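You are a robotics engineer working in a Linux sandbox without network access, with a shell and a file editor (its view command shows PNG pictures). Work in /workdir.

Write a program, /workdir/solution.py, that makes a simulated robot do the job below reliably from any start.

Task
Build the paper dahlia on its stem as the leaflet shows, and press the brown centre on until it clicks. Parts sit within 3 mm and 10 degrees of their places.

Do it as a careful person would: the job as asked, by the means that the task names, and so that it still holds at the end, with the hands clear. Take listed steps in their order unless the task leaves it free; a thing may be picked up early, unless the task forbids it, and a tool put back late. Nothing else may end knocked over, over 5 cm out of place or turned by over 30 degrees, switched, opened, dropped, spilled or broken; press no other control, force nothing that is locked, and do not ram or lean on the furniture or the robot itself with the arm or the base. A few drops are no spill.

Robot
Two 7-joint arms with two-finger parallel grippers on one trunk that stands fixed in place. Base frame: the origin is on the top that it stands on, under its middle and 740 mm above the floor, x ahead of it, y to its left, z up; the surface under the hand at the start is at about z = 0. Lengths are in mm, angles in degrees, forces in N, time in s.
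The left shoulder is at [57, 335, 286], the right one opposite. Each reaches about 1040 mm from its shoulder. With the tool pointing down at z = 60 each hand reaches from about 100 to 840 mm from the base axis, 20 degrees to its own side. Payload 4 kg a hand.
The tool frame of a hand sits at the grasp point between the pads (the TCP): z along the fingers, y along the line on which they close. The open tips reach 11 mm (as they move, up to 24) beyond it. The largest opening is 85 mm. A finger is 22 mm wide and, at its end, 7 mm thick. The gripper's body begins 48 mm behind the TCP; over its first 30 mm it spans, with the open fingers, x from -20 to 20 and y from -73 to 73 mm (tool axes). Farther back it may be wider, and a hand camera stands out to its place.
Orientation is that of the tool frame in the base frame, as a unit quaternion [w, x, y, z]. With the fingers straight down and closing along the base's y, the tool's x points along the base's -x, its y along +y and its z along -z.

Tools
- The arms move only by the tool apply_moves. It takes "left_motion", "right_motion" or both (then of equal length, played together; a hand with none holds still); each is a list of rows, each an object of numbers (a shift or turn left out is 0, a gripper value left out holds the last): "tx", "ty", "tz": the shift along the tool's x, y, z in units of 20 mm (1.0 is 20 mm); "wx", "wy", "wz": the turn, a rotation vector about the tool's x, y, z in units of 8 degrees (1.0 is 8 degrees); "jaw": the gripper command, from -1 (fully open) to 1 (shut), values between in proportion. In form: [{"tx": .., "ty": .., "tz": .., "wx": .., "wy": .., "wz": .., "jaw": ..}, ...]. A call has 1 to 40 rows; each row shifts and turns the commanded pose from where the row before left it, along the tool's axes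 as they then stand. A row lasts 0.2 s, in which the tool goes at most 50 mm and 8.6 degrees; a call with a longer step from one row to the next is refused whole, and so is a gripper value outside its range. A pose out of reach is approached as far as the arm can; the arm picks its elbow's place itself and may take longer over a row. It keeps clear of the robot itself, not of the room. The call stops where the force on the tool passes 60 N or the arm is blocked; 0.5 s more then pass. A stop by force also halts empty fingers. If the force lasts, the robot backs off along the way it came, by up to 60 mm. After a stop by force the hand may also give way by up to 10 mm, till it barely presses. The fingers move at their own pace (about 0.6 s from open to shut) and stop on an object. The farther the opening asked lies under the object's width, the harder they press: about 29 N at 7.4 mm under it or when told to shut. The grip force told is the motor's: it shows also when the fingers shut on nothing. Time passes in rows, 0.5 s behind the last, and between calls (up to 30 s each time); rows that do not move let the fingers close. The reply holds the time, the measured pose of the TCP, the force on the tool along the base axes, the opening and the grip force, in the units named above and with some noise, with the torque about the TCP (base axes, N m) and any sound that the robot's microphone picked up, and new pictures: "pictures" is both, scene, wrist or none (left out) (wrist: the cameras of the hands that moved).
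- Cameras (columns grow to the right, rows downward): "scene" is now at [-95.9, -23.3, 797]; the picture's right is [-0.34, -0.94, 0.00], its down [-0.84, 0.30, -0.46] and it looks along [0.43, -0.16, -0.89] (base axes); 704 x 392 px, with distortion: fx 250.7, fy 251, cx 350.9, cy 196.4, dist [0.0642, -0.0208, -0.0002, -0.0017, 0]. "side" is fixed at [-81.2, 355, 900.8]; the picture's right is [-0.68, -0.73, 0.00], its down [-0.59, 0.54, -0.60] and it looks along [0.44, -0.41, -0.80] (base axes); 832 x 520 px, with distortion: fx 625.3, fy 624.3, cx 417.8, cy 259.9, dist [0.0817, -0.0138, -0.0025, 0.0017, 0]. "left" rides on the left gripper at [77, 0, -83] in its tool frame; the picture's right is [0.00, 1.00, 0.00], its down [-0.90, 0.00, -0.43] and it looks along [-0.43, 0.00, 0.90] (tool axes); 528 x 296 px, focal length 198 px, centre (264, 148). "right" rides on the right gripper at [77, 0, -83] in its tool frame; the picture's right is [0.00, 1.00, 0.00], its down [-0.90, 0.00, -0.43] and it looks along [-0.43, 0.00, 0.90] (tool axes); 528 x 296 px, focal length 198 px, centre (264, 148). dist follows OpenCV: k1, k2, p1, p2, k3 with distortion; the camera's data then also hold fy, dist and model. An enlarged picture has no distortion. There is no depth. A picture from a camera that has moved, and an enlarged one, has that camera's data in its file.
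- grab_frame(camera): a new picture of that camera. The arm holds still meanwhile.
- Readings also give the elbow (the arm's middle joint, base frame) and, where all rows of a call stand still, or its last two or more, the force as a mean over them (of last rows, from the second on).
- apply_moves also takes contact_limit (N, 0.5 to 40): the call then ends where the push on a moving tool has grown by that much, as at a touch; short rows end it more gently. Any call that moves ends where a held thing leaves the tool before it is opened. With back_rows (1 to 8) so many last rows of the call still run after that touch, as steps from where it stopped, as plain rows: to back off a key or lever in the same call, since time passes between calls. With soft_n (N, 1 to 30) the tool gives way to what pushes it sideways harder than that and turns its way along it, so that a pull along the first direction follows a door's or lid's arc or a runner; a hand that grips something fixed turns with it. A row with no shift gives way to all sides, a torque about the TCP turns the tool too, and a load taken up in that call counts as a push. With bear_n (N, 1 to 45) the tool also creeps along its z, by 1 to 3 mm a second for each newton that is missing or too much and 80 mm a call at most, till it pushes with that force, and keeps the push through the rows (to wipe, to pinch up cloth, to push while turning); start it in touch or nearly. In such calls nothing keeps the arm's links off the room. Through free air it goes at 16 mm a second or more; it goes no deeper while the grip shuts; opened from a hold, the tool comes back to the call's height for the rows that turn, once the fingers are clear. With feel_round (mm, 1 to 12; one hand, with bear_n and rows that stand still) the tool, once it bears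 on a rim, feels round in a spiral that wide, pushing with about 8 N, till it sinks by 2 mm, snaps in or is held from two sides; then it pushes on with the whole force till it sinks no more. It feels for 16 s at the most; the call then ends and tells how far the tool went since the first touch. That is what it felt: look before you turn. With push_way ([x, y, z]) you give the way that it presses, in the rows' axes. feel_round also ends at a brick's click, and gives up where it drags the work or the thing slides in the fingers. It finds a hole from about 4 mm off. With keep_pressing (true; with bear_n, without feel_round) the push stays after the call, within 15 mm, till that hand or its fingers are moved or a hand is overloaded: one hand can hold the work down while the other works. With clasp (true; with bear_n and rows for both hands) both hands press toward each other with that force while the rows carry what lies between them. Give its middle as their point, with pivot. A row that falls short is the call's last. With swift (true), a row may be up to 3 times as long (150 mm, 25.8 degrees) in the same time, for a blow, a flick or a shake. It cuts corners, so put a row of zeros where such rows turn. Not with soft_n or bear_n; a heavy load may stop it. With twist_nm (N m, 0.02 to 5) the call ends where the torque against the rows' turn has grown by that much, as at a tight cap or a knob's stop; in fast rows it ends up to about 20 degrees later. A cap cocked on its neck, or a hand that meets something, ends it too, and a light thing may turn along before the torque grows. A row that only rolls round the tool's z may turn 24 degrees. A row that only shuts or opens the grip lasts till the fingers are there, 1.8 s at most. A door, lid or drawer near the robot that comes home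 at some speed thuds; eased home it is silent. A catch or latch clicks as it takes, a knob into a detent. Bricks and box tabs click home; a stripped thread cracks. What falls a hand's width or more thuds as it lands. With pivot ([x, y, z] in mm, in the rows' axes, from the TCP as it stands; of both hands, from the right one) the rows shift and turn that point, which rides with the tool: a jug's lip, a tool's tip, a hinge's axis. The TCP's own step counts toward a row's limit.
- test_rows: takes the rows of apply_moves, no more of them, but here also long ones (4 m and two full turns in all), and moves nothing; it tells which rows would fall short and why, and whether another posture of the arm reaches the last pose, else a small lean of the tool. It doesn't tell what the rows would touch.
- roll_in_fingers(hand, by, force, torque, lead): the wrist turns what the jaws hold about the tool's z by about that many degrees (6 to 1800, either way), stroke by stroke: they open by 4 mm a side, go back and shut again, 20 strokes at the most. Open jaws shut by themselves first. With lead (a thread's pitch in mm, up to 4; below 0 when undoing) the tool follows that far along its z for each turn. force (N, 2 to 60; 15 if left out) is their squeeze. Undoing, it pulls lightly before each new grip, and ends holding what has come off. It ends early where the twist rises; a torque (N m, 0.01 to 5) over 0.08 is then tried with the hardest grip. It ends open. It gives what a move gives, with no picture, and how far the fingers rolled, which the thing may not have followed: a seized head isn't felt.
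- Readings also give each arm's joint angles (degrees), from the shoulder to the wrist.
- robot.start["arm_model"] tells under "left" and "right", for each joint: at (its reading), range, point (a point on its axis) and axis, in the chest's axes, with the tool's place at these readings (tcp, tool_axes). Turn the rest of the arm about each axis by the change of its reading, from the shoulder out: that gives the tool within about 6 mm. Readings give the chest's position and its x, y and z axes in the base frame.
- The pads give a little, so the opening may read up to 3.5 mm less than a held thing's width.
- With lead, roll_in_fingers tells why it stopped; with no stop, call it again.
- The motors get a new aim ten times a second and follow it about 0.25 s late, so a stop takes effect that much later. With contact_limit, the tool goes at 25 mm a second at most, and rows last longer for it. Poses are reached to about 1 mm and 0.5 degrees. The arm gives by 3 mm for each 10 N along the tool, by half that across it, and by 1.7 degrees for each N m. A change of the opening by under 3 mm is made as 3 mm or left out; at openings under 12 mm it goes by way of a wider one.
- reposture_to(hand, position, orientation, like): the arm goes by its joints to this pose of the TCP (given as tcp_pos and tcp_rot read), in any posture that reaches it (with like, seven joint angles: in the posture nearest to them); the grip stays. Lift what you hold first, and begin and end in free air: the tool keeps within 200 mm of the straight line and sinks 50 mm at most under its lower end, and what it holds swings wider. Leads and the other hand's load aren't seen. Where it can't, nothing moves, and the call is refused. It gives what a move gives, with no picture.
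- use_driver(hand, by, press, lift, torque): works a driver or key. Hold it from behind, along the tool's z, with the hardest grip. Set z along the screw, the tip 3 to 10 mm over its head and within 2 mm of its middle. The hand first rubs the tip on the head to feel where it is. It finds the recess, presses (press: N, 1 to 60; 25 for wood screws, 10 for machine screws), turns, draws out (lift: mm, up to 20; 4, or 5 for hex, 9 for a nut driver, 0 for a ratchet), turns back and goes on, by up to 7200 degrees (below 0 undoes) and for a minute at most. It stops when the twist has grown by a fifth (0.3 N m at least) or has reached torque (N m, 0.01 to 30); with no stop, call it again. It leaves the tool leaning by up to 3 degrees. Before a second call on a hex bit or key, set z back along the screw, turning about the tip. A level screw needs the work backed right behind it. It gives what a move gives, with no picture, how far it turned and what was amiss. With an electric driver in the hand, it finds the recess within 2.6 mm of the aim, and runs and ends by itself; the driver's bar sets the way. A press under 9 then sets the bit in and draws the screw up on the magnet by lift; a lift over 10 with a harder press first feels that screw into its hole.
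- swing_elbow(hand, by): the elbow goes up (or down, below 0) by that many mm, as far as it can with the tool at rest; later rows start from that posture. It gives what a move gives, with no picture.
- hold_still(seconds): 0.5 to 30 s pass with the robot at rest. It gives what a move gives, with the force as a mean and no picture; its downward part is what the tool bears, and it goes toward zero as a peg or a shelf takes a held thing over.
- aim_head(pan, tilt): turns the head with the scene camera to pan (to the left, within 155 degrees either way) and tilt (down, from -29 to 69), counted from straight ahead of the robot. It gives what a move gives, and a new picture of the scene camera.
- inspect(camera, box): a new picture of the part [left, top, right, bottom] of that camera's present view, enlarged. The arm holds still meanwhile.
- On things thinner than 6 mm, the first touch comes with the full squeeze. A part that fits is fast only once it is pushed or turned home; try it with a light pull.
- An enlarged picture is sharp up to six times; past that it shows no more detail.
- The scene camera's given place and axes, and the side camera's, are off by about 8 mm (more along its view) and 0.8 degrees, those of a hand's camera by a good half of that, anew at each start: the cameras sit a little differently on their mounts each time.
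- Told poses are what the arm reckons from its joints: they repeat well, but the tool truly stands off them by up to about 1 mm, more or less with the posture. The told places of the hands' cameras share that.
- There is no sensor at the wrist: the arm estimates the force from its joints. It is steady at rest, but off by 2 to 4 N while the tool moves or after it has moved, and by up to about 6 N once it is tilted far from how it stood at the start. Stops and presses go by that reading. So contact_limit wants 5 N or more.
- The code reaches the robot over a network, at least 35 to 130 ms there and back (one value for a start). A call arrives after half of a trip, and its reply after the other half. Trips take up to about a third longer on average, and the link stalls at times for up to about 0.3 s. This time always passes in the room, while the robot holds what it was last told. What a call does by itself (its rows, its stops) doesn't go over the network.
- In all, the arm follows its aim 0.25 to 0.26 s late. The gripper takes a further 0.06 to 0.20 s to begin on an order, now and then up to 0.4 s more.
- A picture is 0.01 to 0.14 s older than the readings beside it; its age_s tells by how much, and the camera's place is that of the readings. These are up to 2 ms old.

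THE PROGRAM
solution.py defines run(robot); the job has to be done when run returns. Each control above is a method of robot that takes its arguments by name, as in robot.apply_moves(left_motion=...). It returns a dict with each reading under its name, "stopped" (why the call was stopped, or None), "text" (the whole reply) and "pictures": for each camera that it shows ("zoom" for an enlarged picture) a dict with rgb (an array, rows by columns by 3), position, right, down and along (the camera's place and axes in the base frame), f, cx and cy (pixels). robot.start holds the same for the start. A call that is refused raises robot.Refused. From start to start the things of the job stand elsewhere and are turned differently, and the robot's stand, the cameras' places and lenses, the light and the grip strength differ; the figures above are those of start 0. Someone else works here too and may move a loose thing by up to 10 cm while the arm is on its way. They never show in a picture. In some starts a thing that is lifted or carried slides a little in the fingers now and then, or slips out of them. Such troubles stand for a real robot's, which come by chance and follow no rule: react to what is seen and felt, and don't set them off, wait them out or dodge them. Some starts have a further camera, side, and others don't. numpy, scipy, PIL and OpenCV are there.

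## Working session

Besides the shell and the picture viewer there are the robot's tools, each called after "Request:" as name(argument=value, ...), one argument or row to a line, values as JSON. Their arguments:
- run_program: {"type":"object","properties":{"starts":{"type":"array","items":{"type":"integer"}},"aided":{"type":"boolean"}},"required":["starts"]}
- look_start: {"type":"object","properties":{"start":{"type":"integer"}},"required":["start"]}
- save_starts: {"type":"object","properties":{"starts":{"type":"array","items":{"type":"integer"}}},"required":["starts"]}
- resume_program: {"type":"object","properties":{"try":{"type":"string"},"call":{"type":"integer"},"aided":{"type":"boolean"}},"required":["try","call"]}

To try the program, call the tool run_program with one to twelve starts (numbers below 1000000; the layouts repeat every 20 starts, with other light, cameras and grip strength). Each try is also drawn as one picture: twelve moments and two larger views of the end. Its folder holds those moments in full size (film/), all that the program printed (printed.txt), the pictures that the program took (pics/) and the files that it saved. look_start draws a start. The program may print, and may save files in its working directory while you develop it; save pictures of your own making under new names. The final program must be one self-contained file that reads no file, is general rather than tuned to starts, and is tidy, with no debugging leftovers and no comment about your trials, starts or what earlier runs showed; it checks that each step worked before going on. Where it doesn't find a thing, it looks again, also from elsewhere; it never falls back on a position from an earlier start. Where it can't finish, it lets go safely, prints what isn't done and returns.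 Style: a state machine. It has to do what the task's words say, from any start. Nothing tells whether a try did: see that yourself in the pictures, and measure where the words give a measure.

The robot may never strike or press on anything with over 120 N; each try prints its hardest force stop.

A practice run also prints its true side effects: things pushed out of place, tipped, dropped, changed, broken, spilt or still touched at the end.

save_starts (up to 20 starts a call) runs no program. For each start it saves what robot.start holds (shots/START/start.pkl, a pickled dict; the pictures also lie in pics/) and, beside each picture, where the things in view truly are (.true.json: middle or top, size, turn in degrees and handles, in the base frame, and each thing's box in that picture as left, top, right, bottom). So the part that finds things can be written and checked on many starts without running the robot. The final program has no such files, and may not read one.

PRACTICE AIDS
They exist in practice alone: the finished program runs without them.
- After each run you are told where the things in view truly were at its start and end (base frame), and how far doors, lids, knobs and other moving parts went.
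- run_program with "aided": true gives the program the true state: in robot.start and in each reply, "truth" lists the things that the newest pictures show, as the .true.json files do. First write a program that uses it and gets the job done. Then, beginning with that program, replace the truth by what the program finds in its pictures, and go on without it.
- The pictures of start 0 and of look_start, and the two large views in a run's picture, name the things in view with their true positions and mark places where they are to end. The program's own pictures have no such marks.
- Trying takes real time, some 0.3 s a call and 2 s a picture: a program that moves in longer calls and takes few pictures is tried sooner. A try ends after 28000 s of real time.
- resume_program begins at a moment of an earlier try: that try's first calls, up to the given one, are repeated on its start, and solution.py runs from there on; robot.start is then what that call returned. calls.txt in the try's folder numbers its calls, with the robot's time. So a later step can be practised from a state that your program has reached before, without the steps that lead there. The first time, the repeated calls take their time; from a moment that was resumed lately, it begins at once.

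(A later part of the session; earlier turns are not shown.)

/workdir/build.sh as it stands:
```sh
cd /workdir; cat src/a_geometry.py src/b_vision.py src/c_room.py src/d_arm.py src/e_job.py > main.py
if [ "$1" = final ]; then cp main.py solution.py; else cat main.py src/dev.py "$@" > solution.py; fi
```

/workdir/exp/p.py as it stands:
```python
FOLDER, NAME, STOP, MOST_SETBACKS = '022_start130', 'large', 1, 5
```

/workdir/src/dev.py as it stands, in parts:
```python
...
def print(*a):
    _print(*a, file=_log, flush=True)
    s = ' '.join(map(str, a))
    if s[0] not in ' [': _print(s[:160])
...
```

```bash
cd /workdir && cat src/b_vision.py src/dev.py; cat exp/resume.py exp/go.py exp/drop2.py
```

```text
# ---------------------------------------------------------------------------------------------
# Seeing
# ---------------------------------------------------------------------------------------------

def sample(image, pixels):
    spots = pixels.reshape(len(pixels), -1, 2).astype(np.float32)
    values = cv2.remap(image, spots, None, cv2.INTER_LINEAR, borderMode=cv2.BORDER_REPLICATE)
    return values.reshape(pixels.shape[:-1] + image.shape[2:])


def disc(size):
    return cv2.getStructuringElement(cv2.MORPH_ELLIPSE, (int(size) | 1,) * 2)


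def coloured(hsv, colour):
    """Where a picture has this colour, leaving out the faint tint that it casts into shadows."""
    hue, saturation, value = np.moveaxis(hsv, -1, 0)
    mask = (hue - colour.hue[0]) % 360 < colour.hue[1] - colour.hue[0]
    mask &= (saturation > colour.saturation[0]) & (saturation <= colour.saturation[1])
    chroma = saturation * value
    mask &= chroma > 0.025
    return mask & (chroma > 0.14 * np.percentile(chroma[mask], 75)) if mask.any() else mask


class View:
    """A picture with its camera. mount corrects the told camera pose; hidden bodies are ignored."""

    def __init__(self, picture, mount=np.zeros(6), hidden=()):
        self.image = cv2.GaussianBlur(np.asarray(picture['rgb'], np.float32), (0, 0), 0.8)
        self.hsv = cv2.cvtColor(self.image / 255, cv2.COLOR_RGB2HSV)
        self.size = np.array(self.image.shape[1::-1])
        self.focal = np.array([picture['f'], picture.get('fy', picture['f'])], float)
        self.middle = np.array([picture['cx'], picture['cy']]) - 0.5
        axes = np.stack([picture['right'], picture['down'], picture['along']], 1)
        self.told = Pose(picture['position'], axes)
        self.remount(mount)
        self.usable = 1 - self.draw(hulls=hidden)

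    def hide(self, part, pose):
        drawn = self.draw(pose(part.faces), [pose(solid(part.core))])
        self.usable *= 1 - cv2.dilate(drawn, np.ones((5, 5)))

    def keep_dark(self, colour, size):
        """Greys out all but the dark patches of this colour that are so many pixels wide."""
        mask, value = coloured(self.hsv, colour), self.hsv[..., 2]
        if mask.any():
            dark = (mask & (value < 0.66 * np.percentile(value[mask], 90))).astype(np.uint8)
            self.hsv[..., 1] *= cv2.morphologyEx(dark, cv2.MORPH_OPEN, disc(size))

    def remount(self, mount):
        self.camera = self.told @ Pose(mount[:3], turn(*mount[3:]))

    def project(self, points):
        seen = (points - self.camera.at) @ self.camera.axes
        return self.middle + self.focal * seen[..., :2] / np.maximum(seen[..., 2:], 1)

    def ray(self, pixel):
        return self.camera.axes @ unit(np.append((pixel - self.middle) / self.focal, 1))

    def scale(self, point):
        """Pixels for each mm at this point."""
        return self.focal[0] / max((point - self.camera.at) @ self.camera.axis, 1)

    def shows(self, pixels):
        inside = ((pixels > 2) & (pixels < self.size - 3)).all(-1)
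        return inside & (sample(self.usable, pixels) > 0.5)

    def draw(self, faces=(), hulls=(), shrink=1):
        """The mask that these faces and convex bodies cover."""
        def corners(points):
            pixels = (self.project(points) + 0.5) / shrink - 0.5
            return np.round(16 * np.clip(pixels, -3e4, 3e4)).astype(np.int32)

        mask = np.zeros(self.size[::-1] // shrink, np.uint8)
        for face in corners(faces) if len(faces) else ():
            cv2.fillConvexPoly(mask, face, 1, shift=4)
        for body in hulls:
            cv2.fillConvexPoly(mask, cv2.convexHull(corners(body)), 1, shift=4)
        return mask.astype(np.float32)

    def contrast(self, pixels, normals, offsets):
        """The colour step across an edge and the brightness, at each offset along its normal."""
        across = normals[:, None, None]
        along = across[..., ::-1] * [-1, 1] * np.arange(-3, 4, 1.5)[:, None]
        spots = pixels[:, None, None] + offsets[:, None, None] * across + along
        ahead = sample(self.image, spots + 0.75 * across).mean(2)
        behind = sample(self.image, spots - 0.75 * across).mean(2)
        return norm(ahead - behind), norm(ahead + behind) / 2

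    def find_edges(self, pixels, normals, reach):
        """For each pixel: how far along its normal the likeliest edge lies, and how sure it is."""
        offsets = np.arange(-np.ceil(reach) - 1, np.ceil(reach) + 1.1, 0.5)
        step, brightness = self.contrast(pixels, normals, offsets)
        peaks = (step[:, 1:-1] >= step[:, :-2]) & (step[:, 1:-1] > step[:, 2:])
        strength = np.pad(peaks, ((0, 0), (1, 1))) * step / (brightness + 40)
        best = (np.sqrt(strength) * np.exp(-0.5 * (offsets / reach) ** 2)).argmax(1)
        each = np.arange(len(best))
        before, at, after = (step[each, best + k] for k in (-1, 0, 1))
        between = 0.25 * (before - after) / np.minimum(before - 2 * at + after, -1e-9)
        sureness = np.clip((strength[each, best] - 0.008) / 0.04, 0, 1) * self.shows(pixels)
        return offsets[best] + np.clip(between, -0.5, 0.5), sureness


class Silhouettes:
    """Compares a part's model with the patches of its colour in some views."""

    LIKELY_ERROR = np.array([20, 20, 20, 30, 30, 30])

    def __init__(self, part, views, shrink=1):
        def shrunk(view, mask):
            size = tuple(int(side) for side in view.size // shrink)
            return cv2.resize(mask.astype(np.float32), size, interpolation=cv2.INTER_AREA)

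        self.part, self.views, self.shrink = part, views, shrink
        self.core = solid(part.core)
        self.masks = [shrunk(view, coloured(view.hsv, part.colour)) for view in views]
        self.usable = [shrunk(view, view.usable) for view in views]

    def drawn(self, pose):
        faces, core = pose(self.part.faces), pose(self.core)
        return [view.draw(faces, [core], self.shrink) for view in self.views]

    def misfit(self, pose, blur):
        """The difference between model and pictures, blurred by that many pixels."""
        skip = max(1, int(blur))
        return np.concatenate([
            cv2.GaussianBlur((drawn - mask) * usable, (0, 0), blur)[::skip, ::skip].ravel()
            for drawn, mask, usable in zip(self.drawn(pose), self.masks, self.usable)])

    def fit(self, pose, blurs):
        """Improves the pose by one Gauss-Newton step for each blur."""
        pixel = self.shrink / np.mean([view.scale(pose.at) for view in self.views])
        centred, back = pose @ Pose(self.part.middle), Pose(-self.part.middle)
        total = np.zeros(6)
        for blur in blurs:
            def misfit(step):
                return self.misfit(centred.nudged(total + step) @ back, blur)

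            probe = 0.5 * blur * pixel * np.repeat([1, np.degrees(1 / self.part.radius)], 3)
            error = misfit(np.zeros(6))
            slopes = np.stack([(misfit(step) - misfit(-step)) / 2 for step in np.diag(probe)], 1)
            weighted = slopes.T / (1 + (error / 0.5) ** 2)
            pull = 0.5 * (probe / self.LIKELY_ERROR) ** 2
            total -= probe * np.linalg.solve(weighted @ slopes + np.diag(pull + 1e-3),
                                             weighted @ error + pull * total / probe)
        return centred.nudged(total) @ back

    def cost(self, pose):
        return np.sum(self.misfit(pose, 1) ** 2)

    def best_spin(self, pose):
        count = 12 if self.part.is_ring else 1
        return min((pose.spun(self.part.period * k / count) for k in range(count)), key=self.cost)

    def overlap(self, pose):
        """Intersection over union in the worst view, not counting colour far from the model."""
        shares = []
        for view, drawn, mask, usable in zip(self.views, self.drawn(pose), self.masks, self.usable):
            margin = int(12 * view.scale(pose.at) / self.shrink) | 1
            near = cv2.dilate(drawn, np.ones((margin, margin))) * usable
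            both, either = (drawn * mask * near).sum(), (np.maximum(drawn, mask) * near).sum()
            shares.append(both / (either + 1))
        return min(shares)


def rim_edge(view, pose, radius, height, count):
    """Model points on a circle, with the edge's normals in the picture."""
    points = circle(radius, height, count)
    pixels = view.project(pose(points))
    return points, unit(np.roll(pixels, -1, 0) - np.roll(pixels, 1, 0))[:, ::-1] * [1, -1]


def hull_edge(view, pose, profile, count):
    """Model points on the outline of a body of revolution, with its normals in the picture."""
    points = solid(profile, 96)
    pixels = view.project(pose(points))
    order = cv2.convexHull(pixels.astype(np.float32), returnPoints=False)[:, 0]
    order = np.append(order, order[0])
    sides = np.diff(pixels[order], axis=0)
    run = np.append(0, np.cumsum(norm(sides)))
    at = (np.arange(count) + 0.5) * run[-1] / count
    spread = np.stack([np.interp(at, run, points[order, k]) for k in range(3)], 1)
    return spread, unit(sides[np.searchsorted(run, at) - 1])[:, ::-1] * [1, -1]


def joined(*edges):
    return tuple(np.vstack(column) for column in zip(*edges))


def stand_edges(view, pose):
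    return joined(hull_edge(view, pose, PIN, 90), hull_edge(view, pose, STAND_FOOT, 70),
                  rim_edge(view, pose, COLLAR_RADIUS, COLLAR_TOP, 40))


def petal_edge(view, pose, part):
    """Model points on the outline of the petals, with its normals in the picture."""
    roots, tips = (part.faces[:, ends].reshape(-1, 3) for ends in ([0, 3], [1, 2]))
    points = np.vstack([roots + share * (tips - roots) for share in (0.25, 0.75)])
    normals = unit(view.project(pose(tips)) - view.project(pose(roots)))[:, ::-1] * [1, -1]
    normals, pixels = np.vstack([normals, normals]), view.project(pose(points))
    covered = view.draw(pose(part.faces), [pose(solid(part.core))])
    free = sample(covered, pixels + 2.5 * normals) + sample(covered, pixels - 2.5 * normals)
    outline = np.abs(free - 1) < 0.3
    return points[outline], normals[outline]


def part_edges(part):
    """A function that gives the part's outline and the rims on the side that the camera sees."""
    def edges(view, pose):
        from_above = pose.inverse()(view.camera.at)[2] > part.middle[2]
        radius, height = part.core[-1 if from_above else 0]
        outline = petal_edge(view, pose, part) if part.is_ring else hull_edge(view, pose, CAP, 100)
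        rims = [rim_edge(view, pose, radius, height, 40)]
        if part.is_ring or not from_above:
            rims.append(rim_edge(view, pose, HOLE_RADIUS, height, 20))
        return joined(outline, *rims)
    return edges


def fit_edges(views, edges, place, give, reaches):
    """Fits the numbers from which place(numbers, view) makes a pose to the edges in the views.

    give is how far each number is likely to be from zero, and reaches is how far from the model
    an edge is sought in each round. Returns the numbers with the share of the model's edge that
    was found where it belongs.
    """
    def offsets(numbers):
        return np.concatenate([
            ((view.project(place(numbers, view)(points)) * normals).sum(1) - seen) / spread
            for view, (points, normals, seen, spread) in zip(views, matches)])

    def residuals(numbers):
        error = offsets(numbers)
        worth = weights * min(1, 50 * len(views) / len(weights))
        return np.append(np.sign(error) * np.sqrt(worth * np.log1p(error ** 2)), numbers / give)

    numbers, give = np.zeros(len(give)), np.array(give)
    for reach in reaches:
        matches, weights, shown = [], [], 0
        for view in views:
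            pose = place(numbers, view)
            points, normals = edges(view, pose)
            pixels = view.project(pose(points))
            span = max(reach * view.scale(pose(points.mean(0))), 1.5)
            offset, sureness = view.find_edges(pixels, normals, span)
            seen = (pixels * normals).sum(1) + offset
            matches.append((points, normals, seen, max(0.3 * span, 0.5)))
            weights = np.append(weights, sureness)
            shown += view.shows(pixels).sum()
        numbers = least_squares(residuals, numbers, x_scale=give, max_nfev=8).x
    return numbers, ((np.abs(offsets(numbers)) < 2) & (weights > 0.3)).sum() / max(shown, 1)


def fit_pose(views, edges, pose, give, reaches):
    step, share = fit_edges(views, edges, lambda step, _: pose.nudged(step), give, reaches)
    return pose.nudged(step), share


def scan_edges(view, edges, pose, span, pitch):
    """The level shift of the pose, within span, at which the model's edges have most contrast."""
    points, normals = edges(view, pose)
    line = np.arange(-span, span + 0.01, pitch)
    shifts = np.array(list(product(line, line, [0])))
    pixels = view.project(pose(points) + shifts[:, None])
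    gap = max(1, 0.7 * pitch * view.scale(pose.at))
    image = cv2.GaussianBlur(view.image, (0, 0), gap)
    ahead, behind = sample(image, pixels + gap * normals), sample(image, pixels - gap * normals)
    step = norm(ahead - behind) / (norm(ahead + behind) / 2 + 40)
    return pose.shifted(shifts[(np.minimum(step, 0.25) * view.shows(pixels)).sum(1).argmax()])


def calibrate(views, rough):
    """Finds a hand camera's mount and the stand's place that agree with all its views of it."""
    marks = np.vstack([circle(10, COLLAR_TOP, 4), circle(50, 28, 4), [UP * PIN_TOP] * 4])
    seen = []
    for view in views:
        near = scan_edges(view, stand_edges, rough, 20, 1.5)
        pose, _ = fit_pose([view], stand_edges, near, (5, 5, 4, 0.6, 0.6, 0.1), (3, 2, 1, 0.5))
        seen.append(view.project(pose(marks)))

    def place(numbers, view):
        view.remount(numbers[:6])
        return rough.shifted([*numbers[6:], 0])

    def mark_errors(numbers):
        placed = [place(numbers, view)(marks) for view in views]
        return np.ravel([view.project(points) - pixels
                         for view, points, pixels in zip(views, placed, seen)])

    first = least_squares(mark_errors, np.zeros(8), loss='soft_l1').x
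    rest, share = fit_edges(views, stand_edges, lambda rest, view: place(first + rest, view),
                            (5, 5, 5, 0.5, 0.5, 0.5, 5, 5), (1.5, 1, 0.5, 0.3))
    return (first + rest)[:6], place(first + rest, views[0]), share


def match(part, views, guesses, give=(3, 3, 3, 4, 4, 4)):
    """The pose, from any of the guesses, whose edges fit best, and the share of them that does."""
    edges = part_edges(part)
    fits = [fit_pose(views, edges, guess, give, (3, 2, 1.5, 1, 0.6)) for guess in guesses]
    pose, _ = max(fits, key=lambda fit: fit[1] + 0.02 * fit[0].axis[2])
    return fit_pose(views, edges, pose, give, (1, 0.6))


def colour_middle(part, views, near):
    """Where the views' rays to the patches of the part's colour meet, or None if one has none."""
    lines, sums = np.eye(3) * 1e-3, near * 1e-3
    for view in views:
        mask = coloured(view.hsv, part.colour).astype(np.uint8)
        size = int(4 * view.scale(near)) | 1
        _, _, stats, middles = cv2.connectedComponentsWithStats(
            cv2.morphologyEx(mask, cv2.MORPH_CLOSE, np.ones((size, size))))
        if len(middles) < 2:
            return None
        appeal = stats[1:, cv2.CC_STAT_AREA] / (100 + norm(middles[1:] - view.project(near)))
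        ray = view.ray(middles[1 + appeal.argmax()])
        across = np.eye(3) - np.outer(ray, ray)
        lines, sums = lines + across, sums + across @ view.camera.at
    return np.linalg.solve(lines, sums) if views else None


def locate(part, views, near):
    """The pose of a part that lies somehow near this point, and how well its model fits."""
    middle = colour_middle(part, views, near)
    if middle is None:
        return Pose(near), 0
    if part.is_ring:
        leans = [*product([30], range(0, 360, 60)), *product([140], range(0, 360, 90))]
    else:
        leans = [*product([90], range(0, 360, 45))]
    poses = [Pose(middle, turn(0, 0, way) @ turn(lean, 0, 0)) @ Pose(-part.middle)
             for lean, way in [(0, 0), (180, 0), *leans]]

    rough, fine = Silhouettes(part, views, 4), Silhouettes(part, views, 2)
    poses = [rough.best_spin(rough.fit(pose, (5, 4, 3, 3))) for pose in poses]
    poses = sorted(poses, key=rough.cost)[:5]
    poses = [fine.best_spin(rough.fit(pose, (2, 1.5, 1))) for pose in poses]
    poses = sorted((fine.fit(pose, (2, 1.5, 1)) for pose in poses), key=fine.cost)[:3]
    poses.append(poses[0] @ Pose(2 * part.middle, turn(180, 0, 0)))
    pose, share = match(part, views, poses + [pose.spun(part.period / 2) for pose in poses])
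    return pose, share * (fine.overlap(pose) > 0.5)


# ======== development only ========
import time as _time, pickle as _pickle
np.set_printoptions(precision=1, suppress=True, linewidth=200)
_T = {'truth': {}, 't': 0, 'n': 0, 'calls': 0, 'state': '', 'b': None}
_log = open('log.txt', 'w'); _print = print
def print(*a):
    _print(*a, file=_log, flush=True)
    s = ' '.join(map(str, a))
    if s[0] not in ' [': _print(s[:160])
_NAMES = {CENTRE.name: 'flower centre'}
class _Spy:
    def __init__(s, r): s._r = r; s.start = r.start; s.Refused = r.Refused
    def __getattr__(s, n):
        f = getattr(s._r, n)
        def g(**k):
            o = f(**k); _T['calls'] += 1
            for t in o.get('truth') or []: _T['truth'][t['name']] = t
            for h in ('left', 'right'): _T[h] = o.get(h + '_joint angles', _T.get(h, 0))
            _T['t'] = o.get('time', _T['t'])
            if n == 'test_rows' and 'short' in o['text']: print('     test_rows:', o['text'][:230])
            if o.get('stopped') or o.get('heard') or 'short' in o['text'] and n != 'test_rows':
                h = 'left' if 'left_motion' in k else 'right' if 'right_motion' in k else _T['b'].arm.side
                why = (o.get('stopped') or '').replace('the force on the tool changed by as much as was asked', 'touch').split(';')[0]
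                print('     #%d t=%s %s stopped=%s heard=%s' % (_T['calls'], _T['t'], n, why[:150], o.get('heard')), o.get(h + '_tcp_pos'), o.get(h + '_ft_force'), 'w', o.get(h + '_width'), [l[:200] for l in o['text'].split('\n') if 'short' in l])
            return o
        return g
def _tr(part):
    t = _T['truth'].get(_NAMES.get(part.name, part.name))
    return '' if not t else ' TRUE c%s yaw %s tilt %s z%s' % (t['centre'], t['yaw'], t['tilt'], t['foot_top_z'])
def _ps(p): return 'at%s lean%s yaw %.1f' % (p.at, lean_to(p.axis)[:2], p.yaw)
_vinit = View.__init__
def _vi(self, picture, mount=np.zeros(6), hidden=()):
    _vinit(self, picture, mount, hidden); self.args = ({k: v for k, v in picture.items() if k != 'rgb'}, mount, hidden); self.rgb = np.asarray(picture['rgb'], np.uint8)
View.__init__ = _vi
def _save(views, part, pose, extra):
    ims = []
    for view in views:
        im = (255 * (view.image / 255) ** .65).astype(np.uint8)[:, :, ::-1].copy()
        cv2.drawContours(im, cv2.findContours((view.usable < .5).astype(np.uint8), cv2.RETR_LIST, cv2.CHAIN_APPROX_NONE)[0], -1, (255, 0, 0), 1)
        for p in view.project(pose(part_edges(part)(view, pose)[0])): cv2.circle(im, tuple(int(x) for x in np.round(np.clip(p, -1e4, 1e4) * 4)), 3, (255, 255, 0), -1, shift=2)
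        ims.append(im)
    _T['n'] += 1; name = 'd%03d_%s_%s' % (_T['n'], _T['state'], part.name.split()[0])
    cv2.imwrite(name + '.jpg', np.vstack(ims), [cv2.IMWRITE_JPEG_QUALITY, 90])
    _pickle.dump(dict(views=[(cv2.imencode('.png', v.rgb)[1], *v.args) for v in views], part=part.name, pose=(pose.at, pose.axes), hand=(_T['b'].arm.pose.at, _T['b'].arm.pose.axes),
                      truth=_T['truth'].get(_NAMES.get(part.name, part.name)), **extra), open(name + '.pkl', 'wb'))
_match = match
def match(part, views, guesses, *a):
    p, s = _match(part, views, guesses, *a); _save(views, part, p, dict(guess=(guesses[0].at, guesses[0].axes), share=s)); b = _T['b']
    print('   d%03d %.2f' % (_T['n'], s), _ps(p), '| rel ' + _ps(b.arm.pose.inverse() @ p) + ' w %s' % b.arm.opening if b.held is not None else '', _tr(part))
    return p, s
_cal = calibrate
def calibrate(views, rough):
    m, s, sh = _cal(views, rough); print('   mount', np.round(m, 2).tolist(), 'stand', np.round(s.at, 2).tolist(), 'from', rough.at, 'share %.2f' % sh); return m, s, sh
_choose = Builder.choose
def _ch(self, options):
    t0 = _time.process_time(); way = _choose(self, options); arm = self.arm
    if way: print('   choose', arm.side, _ps(way[-1]), 'wind %.0f slack %.0f' % (arm.winding(way[-1]), arm.slack(way[-1])), 'skew %.0f' % (self.found.inverse() @ way[-1]).tilt if _T['state'] == 'grasp' else '', '%.1fs' % (_time.process_time() - t0))
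    else: print('   choose: none')
    return way
Builder.choose = _ch
_close = Arm.close
def _cl(self, grip):
    _close(self, grip); print('   closed asked %.1f width %s force %s' % (self.asked_opening, self.opening, self.grip_force))
Arm.close = _cl
_feel = Arm.feel
def _fe(self, shift, limit=6):
    left = _feel(self, shift, limit); print('   feel', shift, 'left %.1f' % left, self.pose.at); return left
Arm.feel = _fe
def _wrap_state(name):
    f = getattr(Builder, name)
    def g(self):
        _T['state'] = name; _T['b'] = self; print('[%s] %s #%d t=%s %s' % (name, self.part.name, _T['calls'], _T['t'], self.arm.side)); r = f(self)
        if name == 'find': print('   joints', [np.round(_T.get(a.side, 0)).astype(int).tolist() for a in self.arms])
        if name == 'survey': print('   mat', _ps(self.room.mat), self.room.mat_reach, 'stand', self.room.stand.at, 'leaflet', _ps(self.room.leaflet), self.room.leaflet_reach)
        return r
    setattr(Builder, name, g)
for _s in State:
    if hasattr(Builder, _s.name.lower()): _wrap_state(_s.name.lower())
def run(robot):
    Builder(_Spy(robot)).run()

import re as _re
def _nums(s): return [float(x) for x in _re.findall(r'-?\d+\.?\d*', s)]
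def resumed(robot, folder, name):
    lines = open('/workdir/runs/%s/log.txt' % folder).read().split('\n')
    b = Builder(_Spy(robot)); _T['b'] = b
    n = _nums(next(l for l in lines if l.startswith('   mat at')))
    room = b.room = Room.__new__(Room)
    room.mat, room.mat_reach = Pose(n[0:3]).spun(n[5]), np.array(n[6:8])
    room.stand = Pose(n[8:11], room.mat.axes); room.leaflet, room.leaflet_reach = Pose(n[11:14]).spun(n[16]), n[17]
    ms = [_nums(l) for l in lines if l.startswith('   mount')][-2:]
    middle = np.mean([m[6:9] for m in ms], 0)
    for arm, m in zip(b.arms, ms): arm.mount = np.array(m[:6]); arm.bias = np.array(m[6:9]) - middle
    b.scene_shift = middle - room.stand.at; room.move_stand_to(middle); b.calibrated = True
    k = [p.name.split()[0] for p in LEAFLET_ORDER].index(name)
    room.built, b.todo, room.loose = list(LEAFLET_ORDER[:k]), list(LEAFLET_ORDER[k:]), {}
    return b

def run(robot):
    b = resumed(robot, FOLDER, NAME); first = b.part
    b.survey = lambda: State.FIND
    if STOP:
        def stop(): print('STOP', _tr(first)); return State.DONE
        b.align = stop; b.withdraw = lambda: None
    b.run()

import random as _rnd
_D = {'done': {}, 'rng': None}
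_travel = Arm.travel
def _dtravel(self, goal, step=45):
    b = _T['b']
    if _D['rng'] is None: _D['rng'] = _rnd.Random(float(self.robot.start['left_tcp_pos'][0]) + float(self.robot.start['pictures']['scene']['rgb'].sum()) + SEED)
    rng = _D['rng']
    if b and b.held is not None and _T['state'] == 'align' and self.holds(b.grip):
        n = _D['done'][b.part.name] = _D['done'].get(b.part.name, 0) + 1
        far = norm((goal.at - self.pose.at)[:2])
        if n <= NDROP.get(b.part.name.split()[0], 0) and far > 60 and rng.random() < PDROP:
            r = min(far, rng.uniform(8, (b.room.flower_radius() + b.part.radius) * RMAX))
            rows = self.rows([goal], 3, 8); k = max(1, int(len(rows) * (1 - r / far)))
            here = self.pose
            for row in rows[:k]:
                v = list(row.values()); here = here @ Pose(FINGERS_DOWN @ v[:3] * 20, turn(*FINGERS_DOWN @ v[3:] * 8))
            self.go(here, step=30); w = self.asked_opening
            self.play([{'jaw': float(1 - 2 * (b.part.grip.width + 4) / 85)}]); self.robot.hold_still(seconds=0.5)
            self.play([{'jaw': float(1 - 2 * w / 85)}])
            print('DROP %s at %s r=%.0f' % (b.part.name, self.pose.at - b.room.stand.at, r))
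            b.setbacks -= 1
            raise Setback('dropped')
    return _travel(self, goal, step)
Arm.travel = _dtravel
```

```bash
cd /workdir && echo "FOLDER, NAME, STOP, MOST_SETBACKS = '022_start121', 'small', 1, 5" > exp/p.py; sh build.sh exp/p.py exp/resume.py exp/go.py; grep -n -A6 "DROP small" runs/022_start121/log.txt | head -30 | cut -c1-220
```

```text
167:DROP small petal ring at [-44.8  54.2 221. ] r=69
168-small petal ring, align: dropped
169-[recover] small petal ring #474 t=598.1 right
170-[find] small petal ring #476 t=600.8 right
171-[examine] small petal ring #479 t=605.0 right
172-   choose right at[216.9  12.8 230. ] lean[0. 0.] yaw -84.7 wind 150 slack 207  0.0s
173-   d049 0.94 at[210.6  11.6  39.6] lean[  0.4 167.8] yaw 28.7   TRUE c[213.0, 11.0, 24.0] yaw 91.0 tilt 168 z[0.0, 49.0]
```

Request:
resume_program(
  try="022_start121",
  call=487,
  aided=true,
)

```text
start 121: the program ran to its end; ended at 744 s after 89 calls; force stops 0; side effects: dahlia ring is still touched; picture: runs/025_start121/film.png
truly, at the start (base frame, mm): calyx middle [242.0, -314.0, 14.0], turned -177.0 degrees; largest petal ring middle [415.0, 102.0, 16.0], turned -90.0 degrees; large petal ring middle [443.0, -264.0, 20.0], turned 95.0 degrees; medium petal ring middle [319.0, 256.0, 24.0], turned -96.0 degrees; small petal ring middle [200.0, 78.0, 22.0], turned -44.0 degrees; stamen ring middle [234.0, -426.0, 21.0], turned -118.0 degrees; flower centre middle [491.0, 215.0, 23.0], turned 5.0 degrees; dahlia leaflet middle [644.0, -98.0, 133.0], turned -91.0 degrees; dahlia stem stand middle [315.0, -75.0, 86.0], turned -90.0 degrees; dahlia project board middle [360.0, -75.0, 5.0], turned -90.0 degrees
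truly, at the end (base frame, mm): calyx middle [315.0, -75.0, 99.0], turned 151.0 degrees; largest petal ring middle [312.0, -77.0, 110.0], turned -142.0 degrees; large petal ring middle [313.0, -77.0, 125.0], turned -141.0 degrees; medium petal ring middle [315.0, -75.0, 139.0], turned -150.0 degrees; small petal ring middle [265.0, 171.0, 216.0], turned -6.0 degrees; stamen ring middle [234.0, -426.0, 21.0], turned -118.0 degrees; flower centre middle [491.0, 215.0, 23.0], turned 5.0 degrees; dahlia stem stand middle [315.0, -75.0, 86.0], turned -90.0 degrees; dahlia project board middle [360.0, -75.0, 5.0], turned -90.0 degrees
STOP  TRUE c[265.0, 171.0, 216.0] yaw -6.0 tilt 1 z[199.0, 233.0]
The dahlia is built and its centre has clicked on.
```

```bash
cd /workdir && cut -c1-230 runs/025_start121/log.txt; echo "FOLDER, NAME, STOP, MOST_SETBACKS = '022_start122', 'medium', 1, 5" > exp/p.py; sh build.sh exp/p.py exp/resume.py exp/go.py
```

```text
[find] small petal ring #0 t=0 left
   joints [[7, 10, 43, 78, -7, 95, 145], [125, -10, 149, 77, 5, 95, 135]]
[examine] small petal ring #3 t=619.2 left
   choose right at[216.8  12.8 230. ] lean[0. 0.] yaw -84.7 wind 150 slack 207  0.0s
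   d001 0.92 at[210.6  11.6  39.8] lean[  0.7 167.9] yaw 88.4   TRUE c[213.0, 11.0, 24.0] yaw 91.0 tilt 168 z[0.0, 49.0]
[grasp] small petal ring #10 t=629.2 right
   choose right at[193.   44.1  28.3] lean[ -0.1 -12.1] yaw -58.9 wind 138 slack 137 skew 180 0.0s
   d002 0.84 at[210.7  11.3  40.1] lean[  0.7 167.5] yaw 88.5   TRUE c[213.0, 11.0, 24.0] yaw 91.0 tilt 168 z[0.0, 49.0]
   feel [  8.2  -0.3 -35.8] left 0.9 [191.2  44.   37.2]
   feel [ 1.7 -0.  -7.8] left 0.5 [193.5  43.5  28.4]
   closed asked 46.8 width 50.0 force 9.0
[lift] small petal ring #35 t=660.5 right
   d003 0.75 at[211.3  10.8 240.8] lean[  6.6 167.3] yaw 84.7 | rel at[38.9 -0.1  7. ] lean[151.9  95.5] yaw -85.5 w 50.0  TRUE c[213.0, 12.0, 225.0] yaw 91.0 tilt 168 z[201.0, 250.0]
   d004 0.76 at[209.9  12.6 241.8] lean[ -7.2 167.6] yaw 93.8 | rel at[36.7 -0.1  8.3] lean[  56.1 -170.2] yaw 66.5 w 50.0  TRUE c[213.0, 12.0, 225.0] yaw 91.0 tilt 168 z[201.0, 250.0]
[set_down] small petal ring #40 t=664.6 right
   choose right at[237.8 194.5  85.6] lean[56.1 66.8] yaw -40.0 wind 78 slack 160  0.7s
     #43 t=680.0 apply_moves stopped=stopped in row 23 (right hand): touch heard=None [236.9, 194.8, 88.2] [0.2, 3.4, 1.4] w 50.0 []
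     #45 t=682.3 apply_moves stopped=stopped in row 4 (right hand): touch heard=None [237.7, 194.7, 87.7] [2.4, 2.6, 0.0] w 50.0 []
   feel [  0.5  -0.5 -45.9] left 3.1 [237.7 194.7  87.7]
[find] small petal ring #48 t=687.8 right
   joints [[7, 10, 43, 78, -7, 95, 145], [3, 10, 38, 77, -6, 95, 144]]
[examine] small petal ring #51 t=693.1 right
   choose right at[277. 176. 230.] lean[0. 0.] yaw -83.3 wind 150 slack 113  0.0s
   d005 0.97 at[267.5 169.3   8.3] lean[0.3 0.1] yaw 52.3   TRUE c[266.0, 170.0, 25.0] yaw -8.0 tilt 0 z[9.0, 41.0]
[grasp] small petal ring #59 t=703.9 right
   choose left at[267.6 169.2  37.2] lean[0.3 0.1] yaw 112.3 wind 151 slack 24 skew 0 0.0s
   d006 0.89 at[265.5 170.6   9.1] lean[-0.6 -0.2] yaw 52.4   TRUE c[266.0, 170.0, 25.0] yaw -8.0 tilt 0 z[9.0, 41.0]
   feel [  0.5  -0.8 -36.3] left 0.4 [265.2 171.3  46.4]
     #78 t=732.2 apply_moves stopped=stopped in row 5 (left hand): touch heard=None [265.9, 170.4, 39.0] [-1.2, -0.2, 1.8] w 24.8 []
   feel [ 0.  -0.1 -8. ] left 0.6 [265.9 170.4  39. ]
   closed asked 10.2 width 19.2 force 29.5
[lift] small petal ring #84 t=739.4 left
   d007 0.83 at[264.5 172.3 198.7] lean[ 0.3 -0.2] yaw 53.8 | rel at[  1.5   0.3 -30.6] lean[-0.3 -0.6] yaw -58.6 w 19.2  TRUE c[265.0, 171.0, 216.0] yaw -6.0 tilt 1 z[199.0, 233.0]
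STOP  TRUE c[265.0, 171.0, 216.0] yaw -6.0 tilt 1 z[199.0, 233.0]
The dahlia is built and its centre has clicked on.
```

Request:
resume_program(
  try="022_start122",
  call=316,
  aided=true,
)

```text
start 122: the program ran to its end; ended at 505 s after 81 calls; force stops 0; side effects: dahlia ring is still touched; picture: runs/026_start122/film.png
truly, at the start (base frame, mm): calyx middle [197.0, -232.0, 14.0], turned 94.0 degrees; largest petal ring middle [365.0, 202.0, 16.0], turned -90.0 degrees; large petal ring middle [372.0, -187.0, 20.0], turned -90.0 degrees; medium petal ring middle [200.0, 331.0, 24.0], turned 16.0 degrees; small petal ring middle [220.0, 175.0, 25.0], turned -90.0 degrees; stamen ring middle [200.0, -340.0, 21.0], turned -95.0 degrees; flower centre middle [447.0, 329.0, 23.0], turned -56.0 degrees; dahlia leaflet middle [584.0, 60.0, 133.0], turned -90.0 degrees; dahlia stem stand middle [265.0, 25.0, 86.0], turned -90.0 degrees; dahlia project board middle [310.0, 25.0, 5.0], turned -90.0 degrees
truly, at the end (base frame, mm): calyx middle [264.0, 24.0, 99.0], turned 31.0 degrees; largest petal ring middle [262.0, 23.0, 110.0], turned -140.0 degrees; large petal ring middle [265.0, 22.0, 125.0], turned -88.0 degrees; medium petal ring middle [268.0, -171.0, 215.0], turned 45.0 degrees; small petal ring middle [220.0, 178.0, 25.0], turned -82.0 degrees; stamen ring middle [200.0, -340.0, 21.0], turned -95.0 degrees; flower centre middle [447.0, 329.0, 23.0], turned -56.0 degrees; dahlia stem stand middle [265.0, 25.0, 86.0], turned -90.0 degrees; dahlia project board middle [310.0, 25.0, 5.0], turned -90.0 degrees; dahlia leaflet middle [584.0, 60.0, 133.0], turned -90.0 degrees
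medium petal ring, set_down: the right arm was stopped: stopped in row 3 (right hand): the held thing left the tool; the commanded pose is now the measured one
medium petal ring, find: the right arm was stopped: stopped in row 2 (right hand): the arm was blocked (upper arm on something outside); the commanded pose is n
medium petal ring, recover: the right arm was stopped: stopped in row 5 (right hand): the arm was blocked (upper arm on something outside); the commanded pose i
STOP  TRUE c[268.0, -171.0, 215.0] yaw 45.0 tilt 0 z[200.0, 230.0]
The dahlia is built and its centre has clicked on.
```

```bash
cd /workdir && cut -c1-260 runs/026_start122/log.txt; cat runs/026_start122/calls.txt | tail -70 | cut -c1-200 | head -50
```

```text
[find] medium petal ring #0 t=0 left
   joints [[-71, 17, -63, 75, 15, 97, 121], [0, 9, 34, 77, -5, 95, 143]]
[examine] medium petal ring #3 t=397.3 left
   choose right at[246.7 154.8 230. ] lean[0. 0.] yaw -121.2 wind 190 slack 141  0.0s
   d001 0.90 at[246.2 146.4  49.6] lean[-141.   -90.7] yaw 174.0   TRUE c[244.0, 149.0, 35.0] yaw 12.0 tilt 167 z[5.0, 65.0]
[grasp] medium petal ring #10 t=407.6 right
   choose right at[236.9 189.6  48.4] lean[10.4  6.7] yaw -78.5 wind 144 slack 204 skew 180 0.0s
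   d002 0.73 at[246.5 145.8  49.2] lean[-143.5  -85.3] yaw 169.7   TRUE c[244.0, 149.0, 35.0] yaw 12.0 tilt 167 z[5.0, 65.0]
   feel [ -4.6   7.7 -36.6] left -1.3 [238.2 187.6  55.1]
   feel [-0.9  1.6 -7.8] left -0.3 [237.4 188.8  48.4]
   closed asked 58.4 width 62.0 force 8.5
[lift] medium petal ring #32 t=433.3 right
   d003 0.77 at[243.5 172.1 229.9] lean[-139.8  -93. ] yaw 176.2 | rel at[43.4  0.1  9.6] lean[ 50.5 171.6] yaw 177.8 w 62.0  TRUE c[241.0, 175.0, 216.0] yaw 11.0 tilt 167 z[186.0, 246.0]
   d004 0.78 at[243.5 172.1 229.9] lean[-139.4  -93.6] yaw 176.6 | rel at[43.4  0.1  9.6] lean[ 51.8 171.2] yaw 176.9 w 62.0  TRUE c[241.0, 175.0, 216.0] yaw 11.0 tilt 167 z[186.0, 246.0]
[set_down] medium petal ring #37 t=437.7 right
   choose right at[ 243.4 -144.3  102. ] lean[83.2 48.1] yaw -60.0 wind 47 slack 159  0.2s
   feel [ -0.5   0.1 -46.4] left 1.0 [ 244.  -144.5  102. ]
     #42 t=454.0 apply_moves stopped=stopped in row 3 (right hand): the held thing left the tool heard=None [251.9, -157.7, 100.4] [-1.8, 0.3, 0.9] w 64.8 []
medium petal ring, set_down: the right arm was stopped: stopped in row 3 (right hand): the held thing left the tool; the commanded pose is now the measured one
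[recover] medium petal ring #42 t=454.0 right
[find] medium petal ring #43 t=455.6 right
     #45 t=456.4 apply_moves stopped=stopped in row 2 (right hand): the arm was blocked (upper arm on something outside) heard=None [271.4, -192.9, 97.9] [-0.6, 0.7, 0.0] w 68.0 []
medium petal ring, find: the right arm was stopped: stopped in row 2 (right hand): the arm was blocked (upper arm on something outside); the commanded pose is now the measured one
[recover] medium petal ring #45 t=456.4 right
     #46 t=458.9 apply_moves stopped=stopped in row 5 (right hand): the arm was blocked (upper arm on something outside) heard=None [285.9, -217.4, 92.9] [-0.6, -1.2, 0.8] w 68.0 []
medium petal ring, recover: the right arm was stopped: stopped in row 5 (right hand): the arm was blocked (upper arm on something outside); the commanded pose is now the measured one
[recover] medium petal ring #46 t=458.9 right
[find] medium petal ring #47 t=460.4 right
   joints [[-71, 17, -63, 75, 15, 97, 121], [-51, 12, -32, 75, 6, 96, 130]]
[examine] medium petal ring #52 t=466.4 right
   choose left at[ 281.2 -173.1  230. ] lean[0. 0.] yaw 103.8 wind 170 slack 114  0.0s
   d005 1.00 at[ 269.2 -171.4    8.8] lean[0.1 0. ] yaw 103.2   TRUE c[269.0, -171.0, 24.0] yaw 43.0 tilt 0 z[9.0, 39.0]
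[grasp] medium petal ring #59 t=475.4 left
   choose right at[ 269.2 -171.5   37.5] lean[0.1 0. ] yaw -136.8 wind 174 slack 22 skew 0 0.0s
   d006 0.99 at[ 269.7 -170.2    9.1] lean[ 0.1 -0.2] yaw 103.2   TRUE c[269.0, -171.0, 24.0] yaw 43.0 tilt 0 z[9.0, 39.0]
   feel [  0.7   0.2 -37.1] left -1.0 [ 269.6 -170.3   44.8]
   feel [ 0.  0. -8.] left 0.6 [ 269.3 -170.9   38.6]
   closed asked 11.4 width 20.0 force 25.9
[lift] medium petal ring #76 t=500.9 right
   d007 0.94 at[ 268.5 -170.5  200.3] lean[ 0.2 -0. ] yaw 104.5 | rel at[ -0.3  -0.4 -29.3] lean[ 0. -0.] yaw -118.6 w 20.0  TRUE c[268.0, -171.0, 215.0] yaw 45.0 tilt 0 z[200.0, 230.0]
STOP  TRUE c[268.0, -171.0, 215.0] yaw 45.0 tilt 0 z[200.0, 230.0]
The dahlia is built and its centre has clicked on.
328 409.9 s apply_moves
329 412.6 s apply_moves
330 413.7 s hold_still
331 413.7 s inspect
332 414.8 s apply_moves
333 415.6 s apply_moves
334 416.3 s apply_moves
335 417.1 s apply_moves
336 417.8 s apply_moves
337 418.6 s apply_moves
338 422.9 s apply_moves
339 423.6 s apply_moves
340 424.4 s apply_moves
341 425.1 s apply_moves
342 425.9 s apply_moves
343 427.4 s apply_moves
344 428.4 s apply_moves
345 429.6 s apply_moves
346 430.9 s apply_moves
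347 431.9 s apply_moves
348 433.3 s apply_moves
349 434.9 s apply_moves
350 434.9 s test_rows
351 436.6 s apply_moves
352 437.7 s hold_still
353 437.7 s inspect
354 440.3 s test_rows
355 446.4 s apply_moves
356 451.8 s apply_moves
357 453.2 s apply_moves
358 454.0 s apply_moves
359 455.6 s apply_moves
360 455.6 s test_rows
361 456.4 s apply_moves
362 458.9 s apply_moves
363 460.4 s apply_moves
364 460.5 s test_rows
365 461.8 s apply_moves
366 465.2 s apply_moves
367 466.4 s aim_head
368 466.4 s inspect
369 466.5 s test_rows
370 470.5 s apply_moves
371 471.5 s hold_still
372 471.6 s inspect
373 474.3 s apply_moves
374 475.4 s hold_still
375 475.4 s inspect
376 481.1 s apply_moves
377 481.1 s test_rows
```

View /workdir/runs/026_start122/film.png

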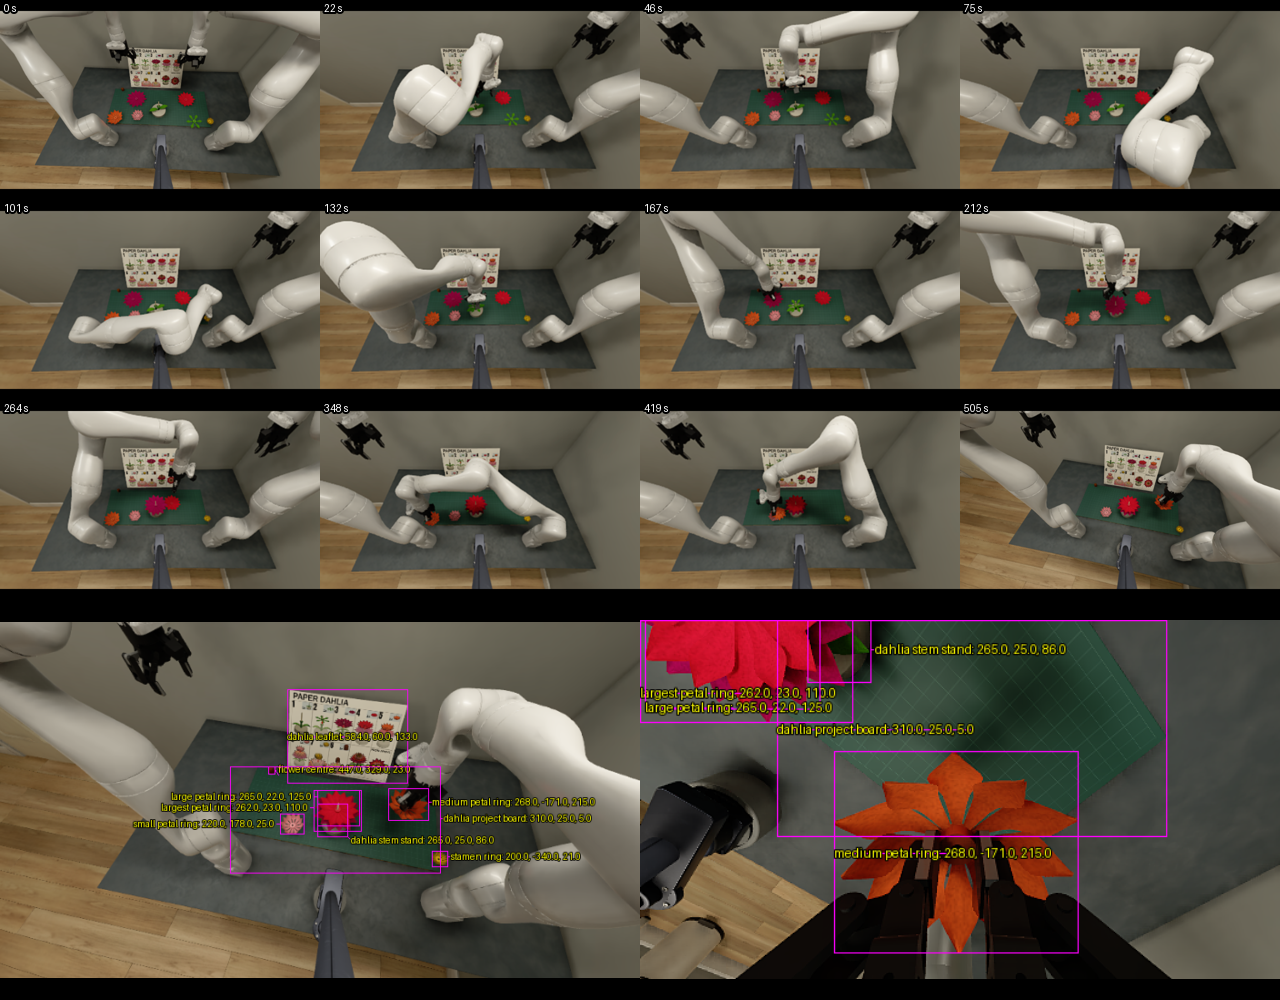

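```bash
cd /workdir && cat > exp/elb.py <<'EOF'

def run(robot):
    s = robot.start
    print('X', s['right_tcp_pos'], s['right_elbow'], s['right_joint angles'])
    print('X', s['text'][:900])
    r = robot.aim_head(pan=-55, tilt=45)
    cv2.imwrite('side_view.png', r['pictures']['scene']['rgb'][:, :, ::-1])
EOF
sh build.sh exp/elb.py; ls runs/026_start122/film | head -20
```

```text
00_0s.png
01_22s.png
02_46s.png
03_75s.png
04_101s.png
05_132s.png
06_167s.png
07_212s.png
08_264s.png
09_348s.png
10_419s.png
11_505s.png
```

Request:
resume_program(
  try="026_start122",
  call=361,
  aided=true,
)

```text
start 122: the program ran to its end; ended at 458 s after 1 calls; force stops 0; side effects: none; picture: runs/027_start122/film.png
truly, at the start (base frame, mm): calyx middle [197.0, -232.0, 14.0], turned 94.0 degrees; largest petal ring middle [365.0, 202.0, 16.0], turned -90.0 degrees; large petal ring middle [372.0, -187.0, 20.0], turned -90.0 degrees; medium petal ring middle [200.0, 331.0, 24.0], turned 16.0 degrees; small petal ring middle [220.0, 175.0, 25.0], turned -90.0 degrees; stamen ring middle [200.0, -340.0, 21.0], turned -95.0 degrees; flower centre middle [447.0, 329.0, 23.0], turned -56.0 degrees; dahlia leaflet middle [584.0, 60.0, 133.0], turned -90.0 degrees; dahlia stem stand middle [265.0, 25.0, 86.0], turned -90.0 degrees; dahlia project board middle [310.0, 25.0, 5.0], turned -90.0 degrees
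truly, at the end (base frame, mm): calyx middle [264.0, 24.0, 99.0], turned 31.0 degrees; largest petal ring middle [262.0, 23.0, 110.0], turned -140.0 degrees; large petal ring middle [265.0, 22.0, 125.0], turned -88.0 degrees; medium petal ring middle [269.0, -171.0, 24.0], turned 43.0 degrees; small petal ring middle [220.0, 178.0, 25.0], turned -82.0 degrees; stamen ring middle [200.0, -340.0, 21.0], turned -95.0 degrees; flower centre middle [447.0, 329.0, 23.0], turned -56.0 degrees; dahlia stem stand middle [265.0, 25.0, 86.0], turned -90.0 degrees; dahlia project board middle [310.0, 25.0, 5.0], turned -90.0 degrees; dahlia leaflet middle [584.0, 60.0, 133.0], turned -90.0 degrees
X [271.4, -192.8, 98.0] [358.0, -624.8, 318.2] [-43.9, 86.1, -33.2, 105.3, -19.0, 76.0, 151.7]
X time: 456.4
left_tcp_pos: [399.8, 499.3, 419.6]
left_tcp_rot: [0.001, -0.572, 0.82, -0.002]
left_ft_force: [1.3, -3.0, -2.3]
left_ft_torque: [0.35, 0.29, -0.0
```

```bash
cd /workdir && python3 -c "
import cv2
im=cv2.imread('runs/027_start122/side_view.png'); im=((im/255)**.7*255).astype('uint8'); cv2.imwrite('pics/sv.png',cv2.resize(im,None,fx=1.6,fy=1.6))"; grep -h "upper arm\|blocked" runs/*/log.txt | cut -c1-200 | grep -v "^ " | sort | uniq -c | sort -rn | head -20; grep -l "on something outside" runs/*/log.txt
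```

```text
      1 the right upper arm leant on something, up to 67 N
      1 medium petal ring, recover: the right arm was stopped: stopped in row 5 (right hand): the arm was blocked (upper arm on something outside); the commanded pose is now the measured one
      1 medium petal ring, find: the right arm was stopped: stopped in row 2 (right hand): the arm was blocked (upper arm on something outside); the commanded pose is now the measured one
runs/026_start122/log.txt
```

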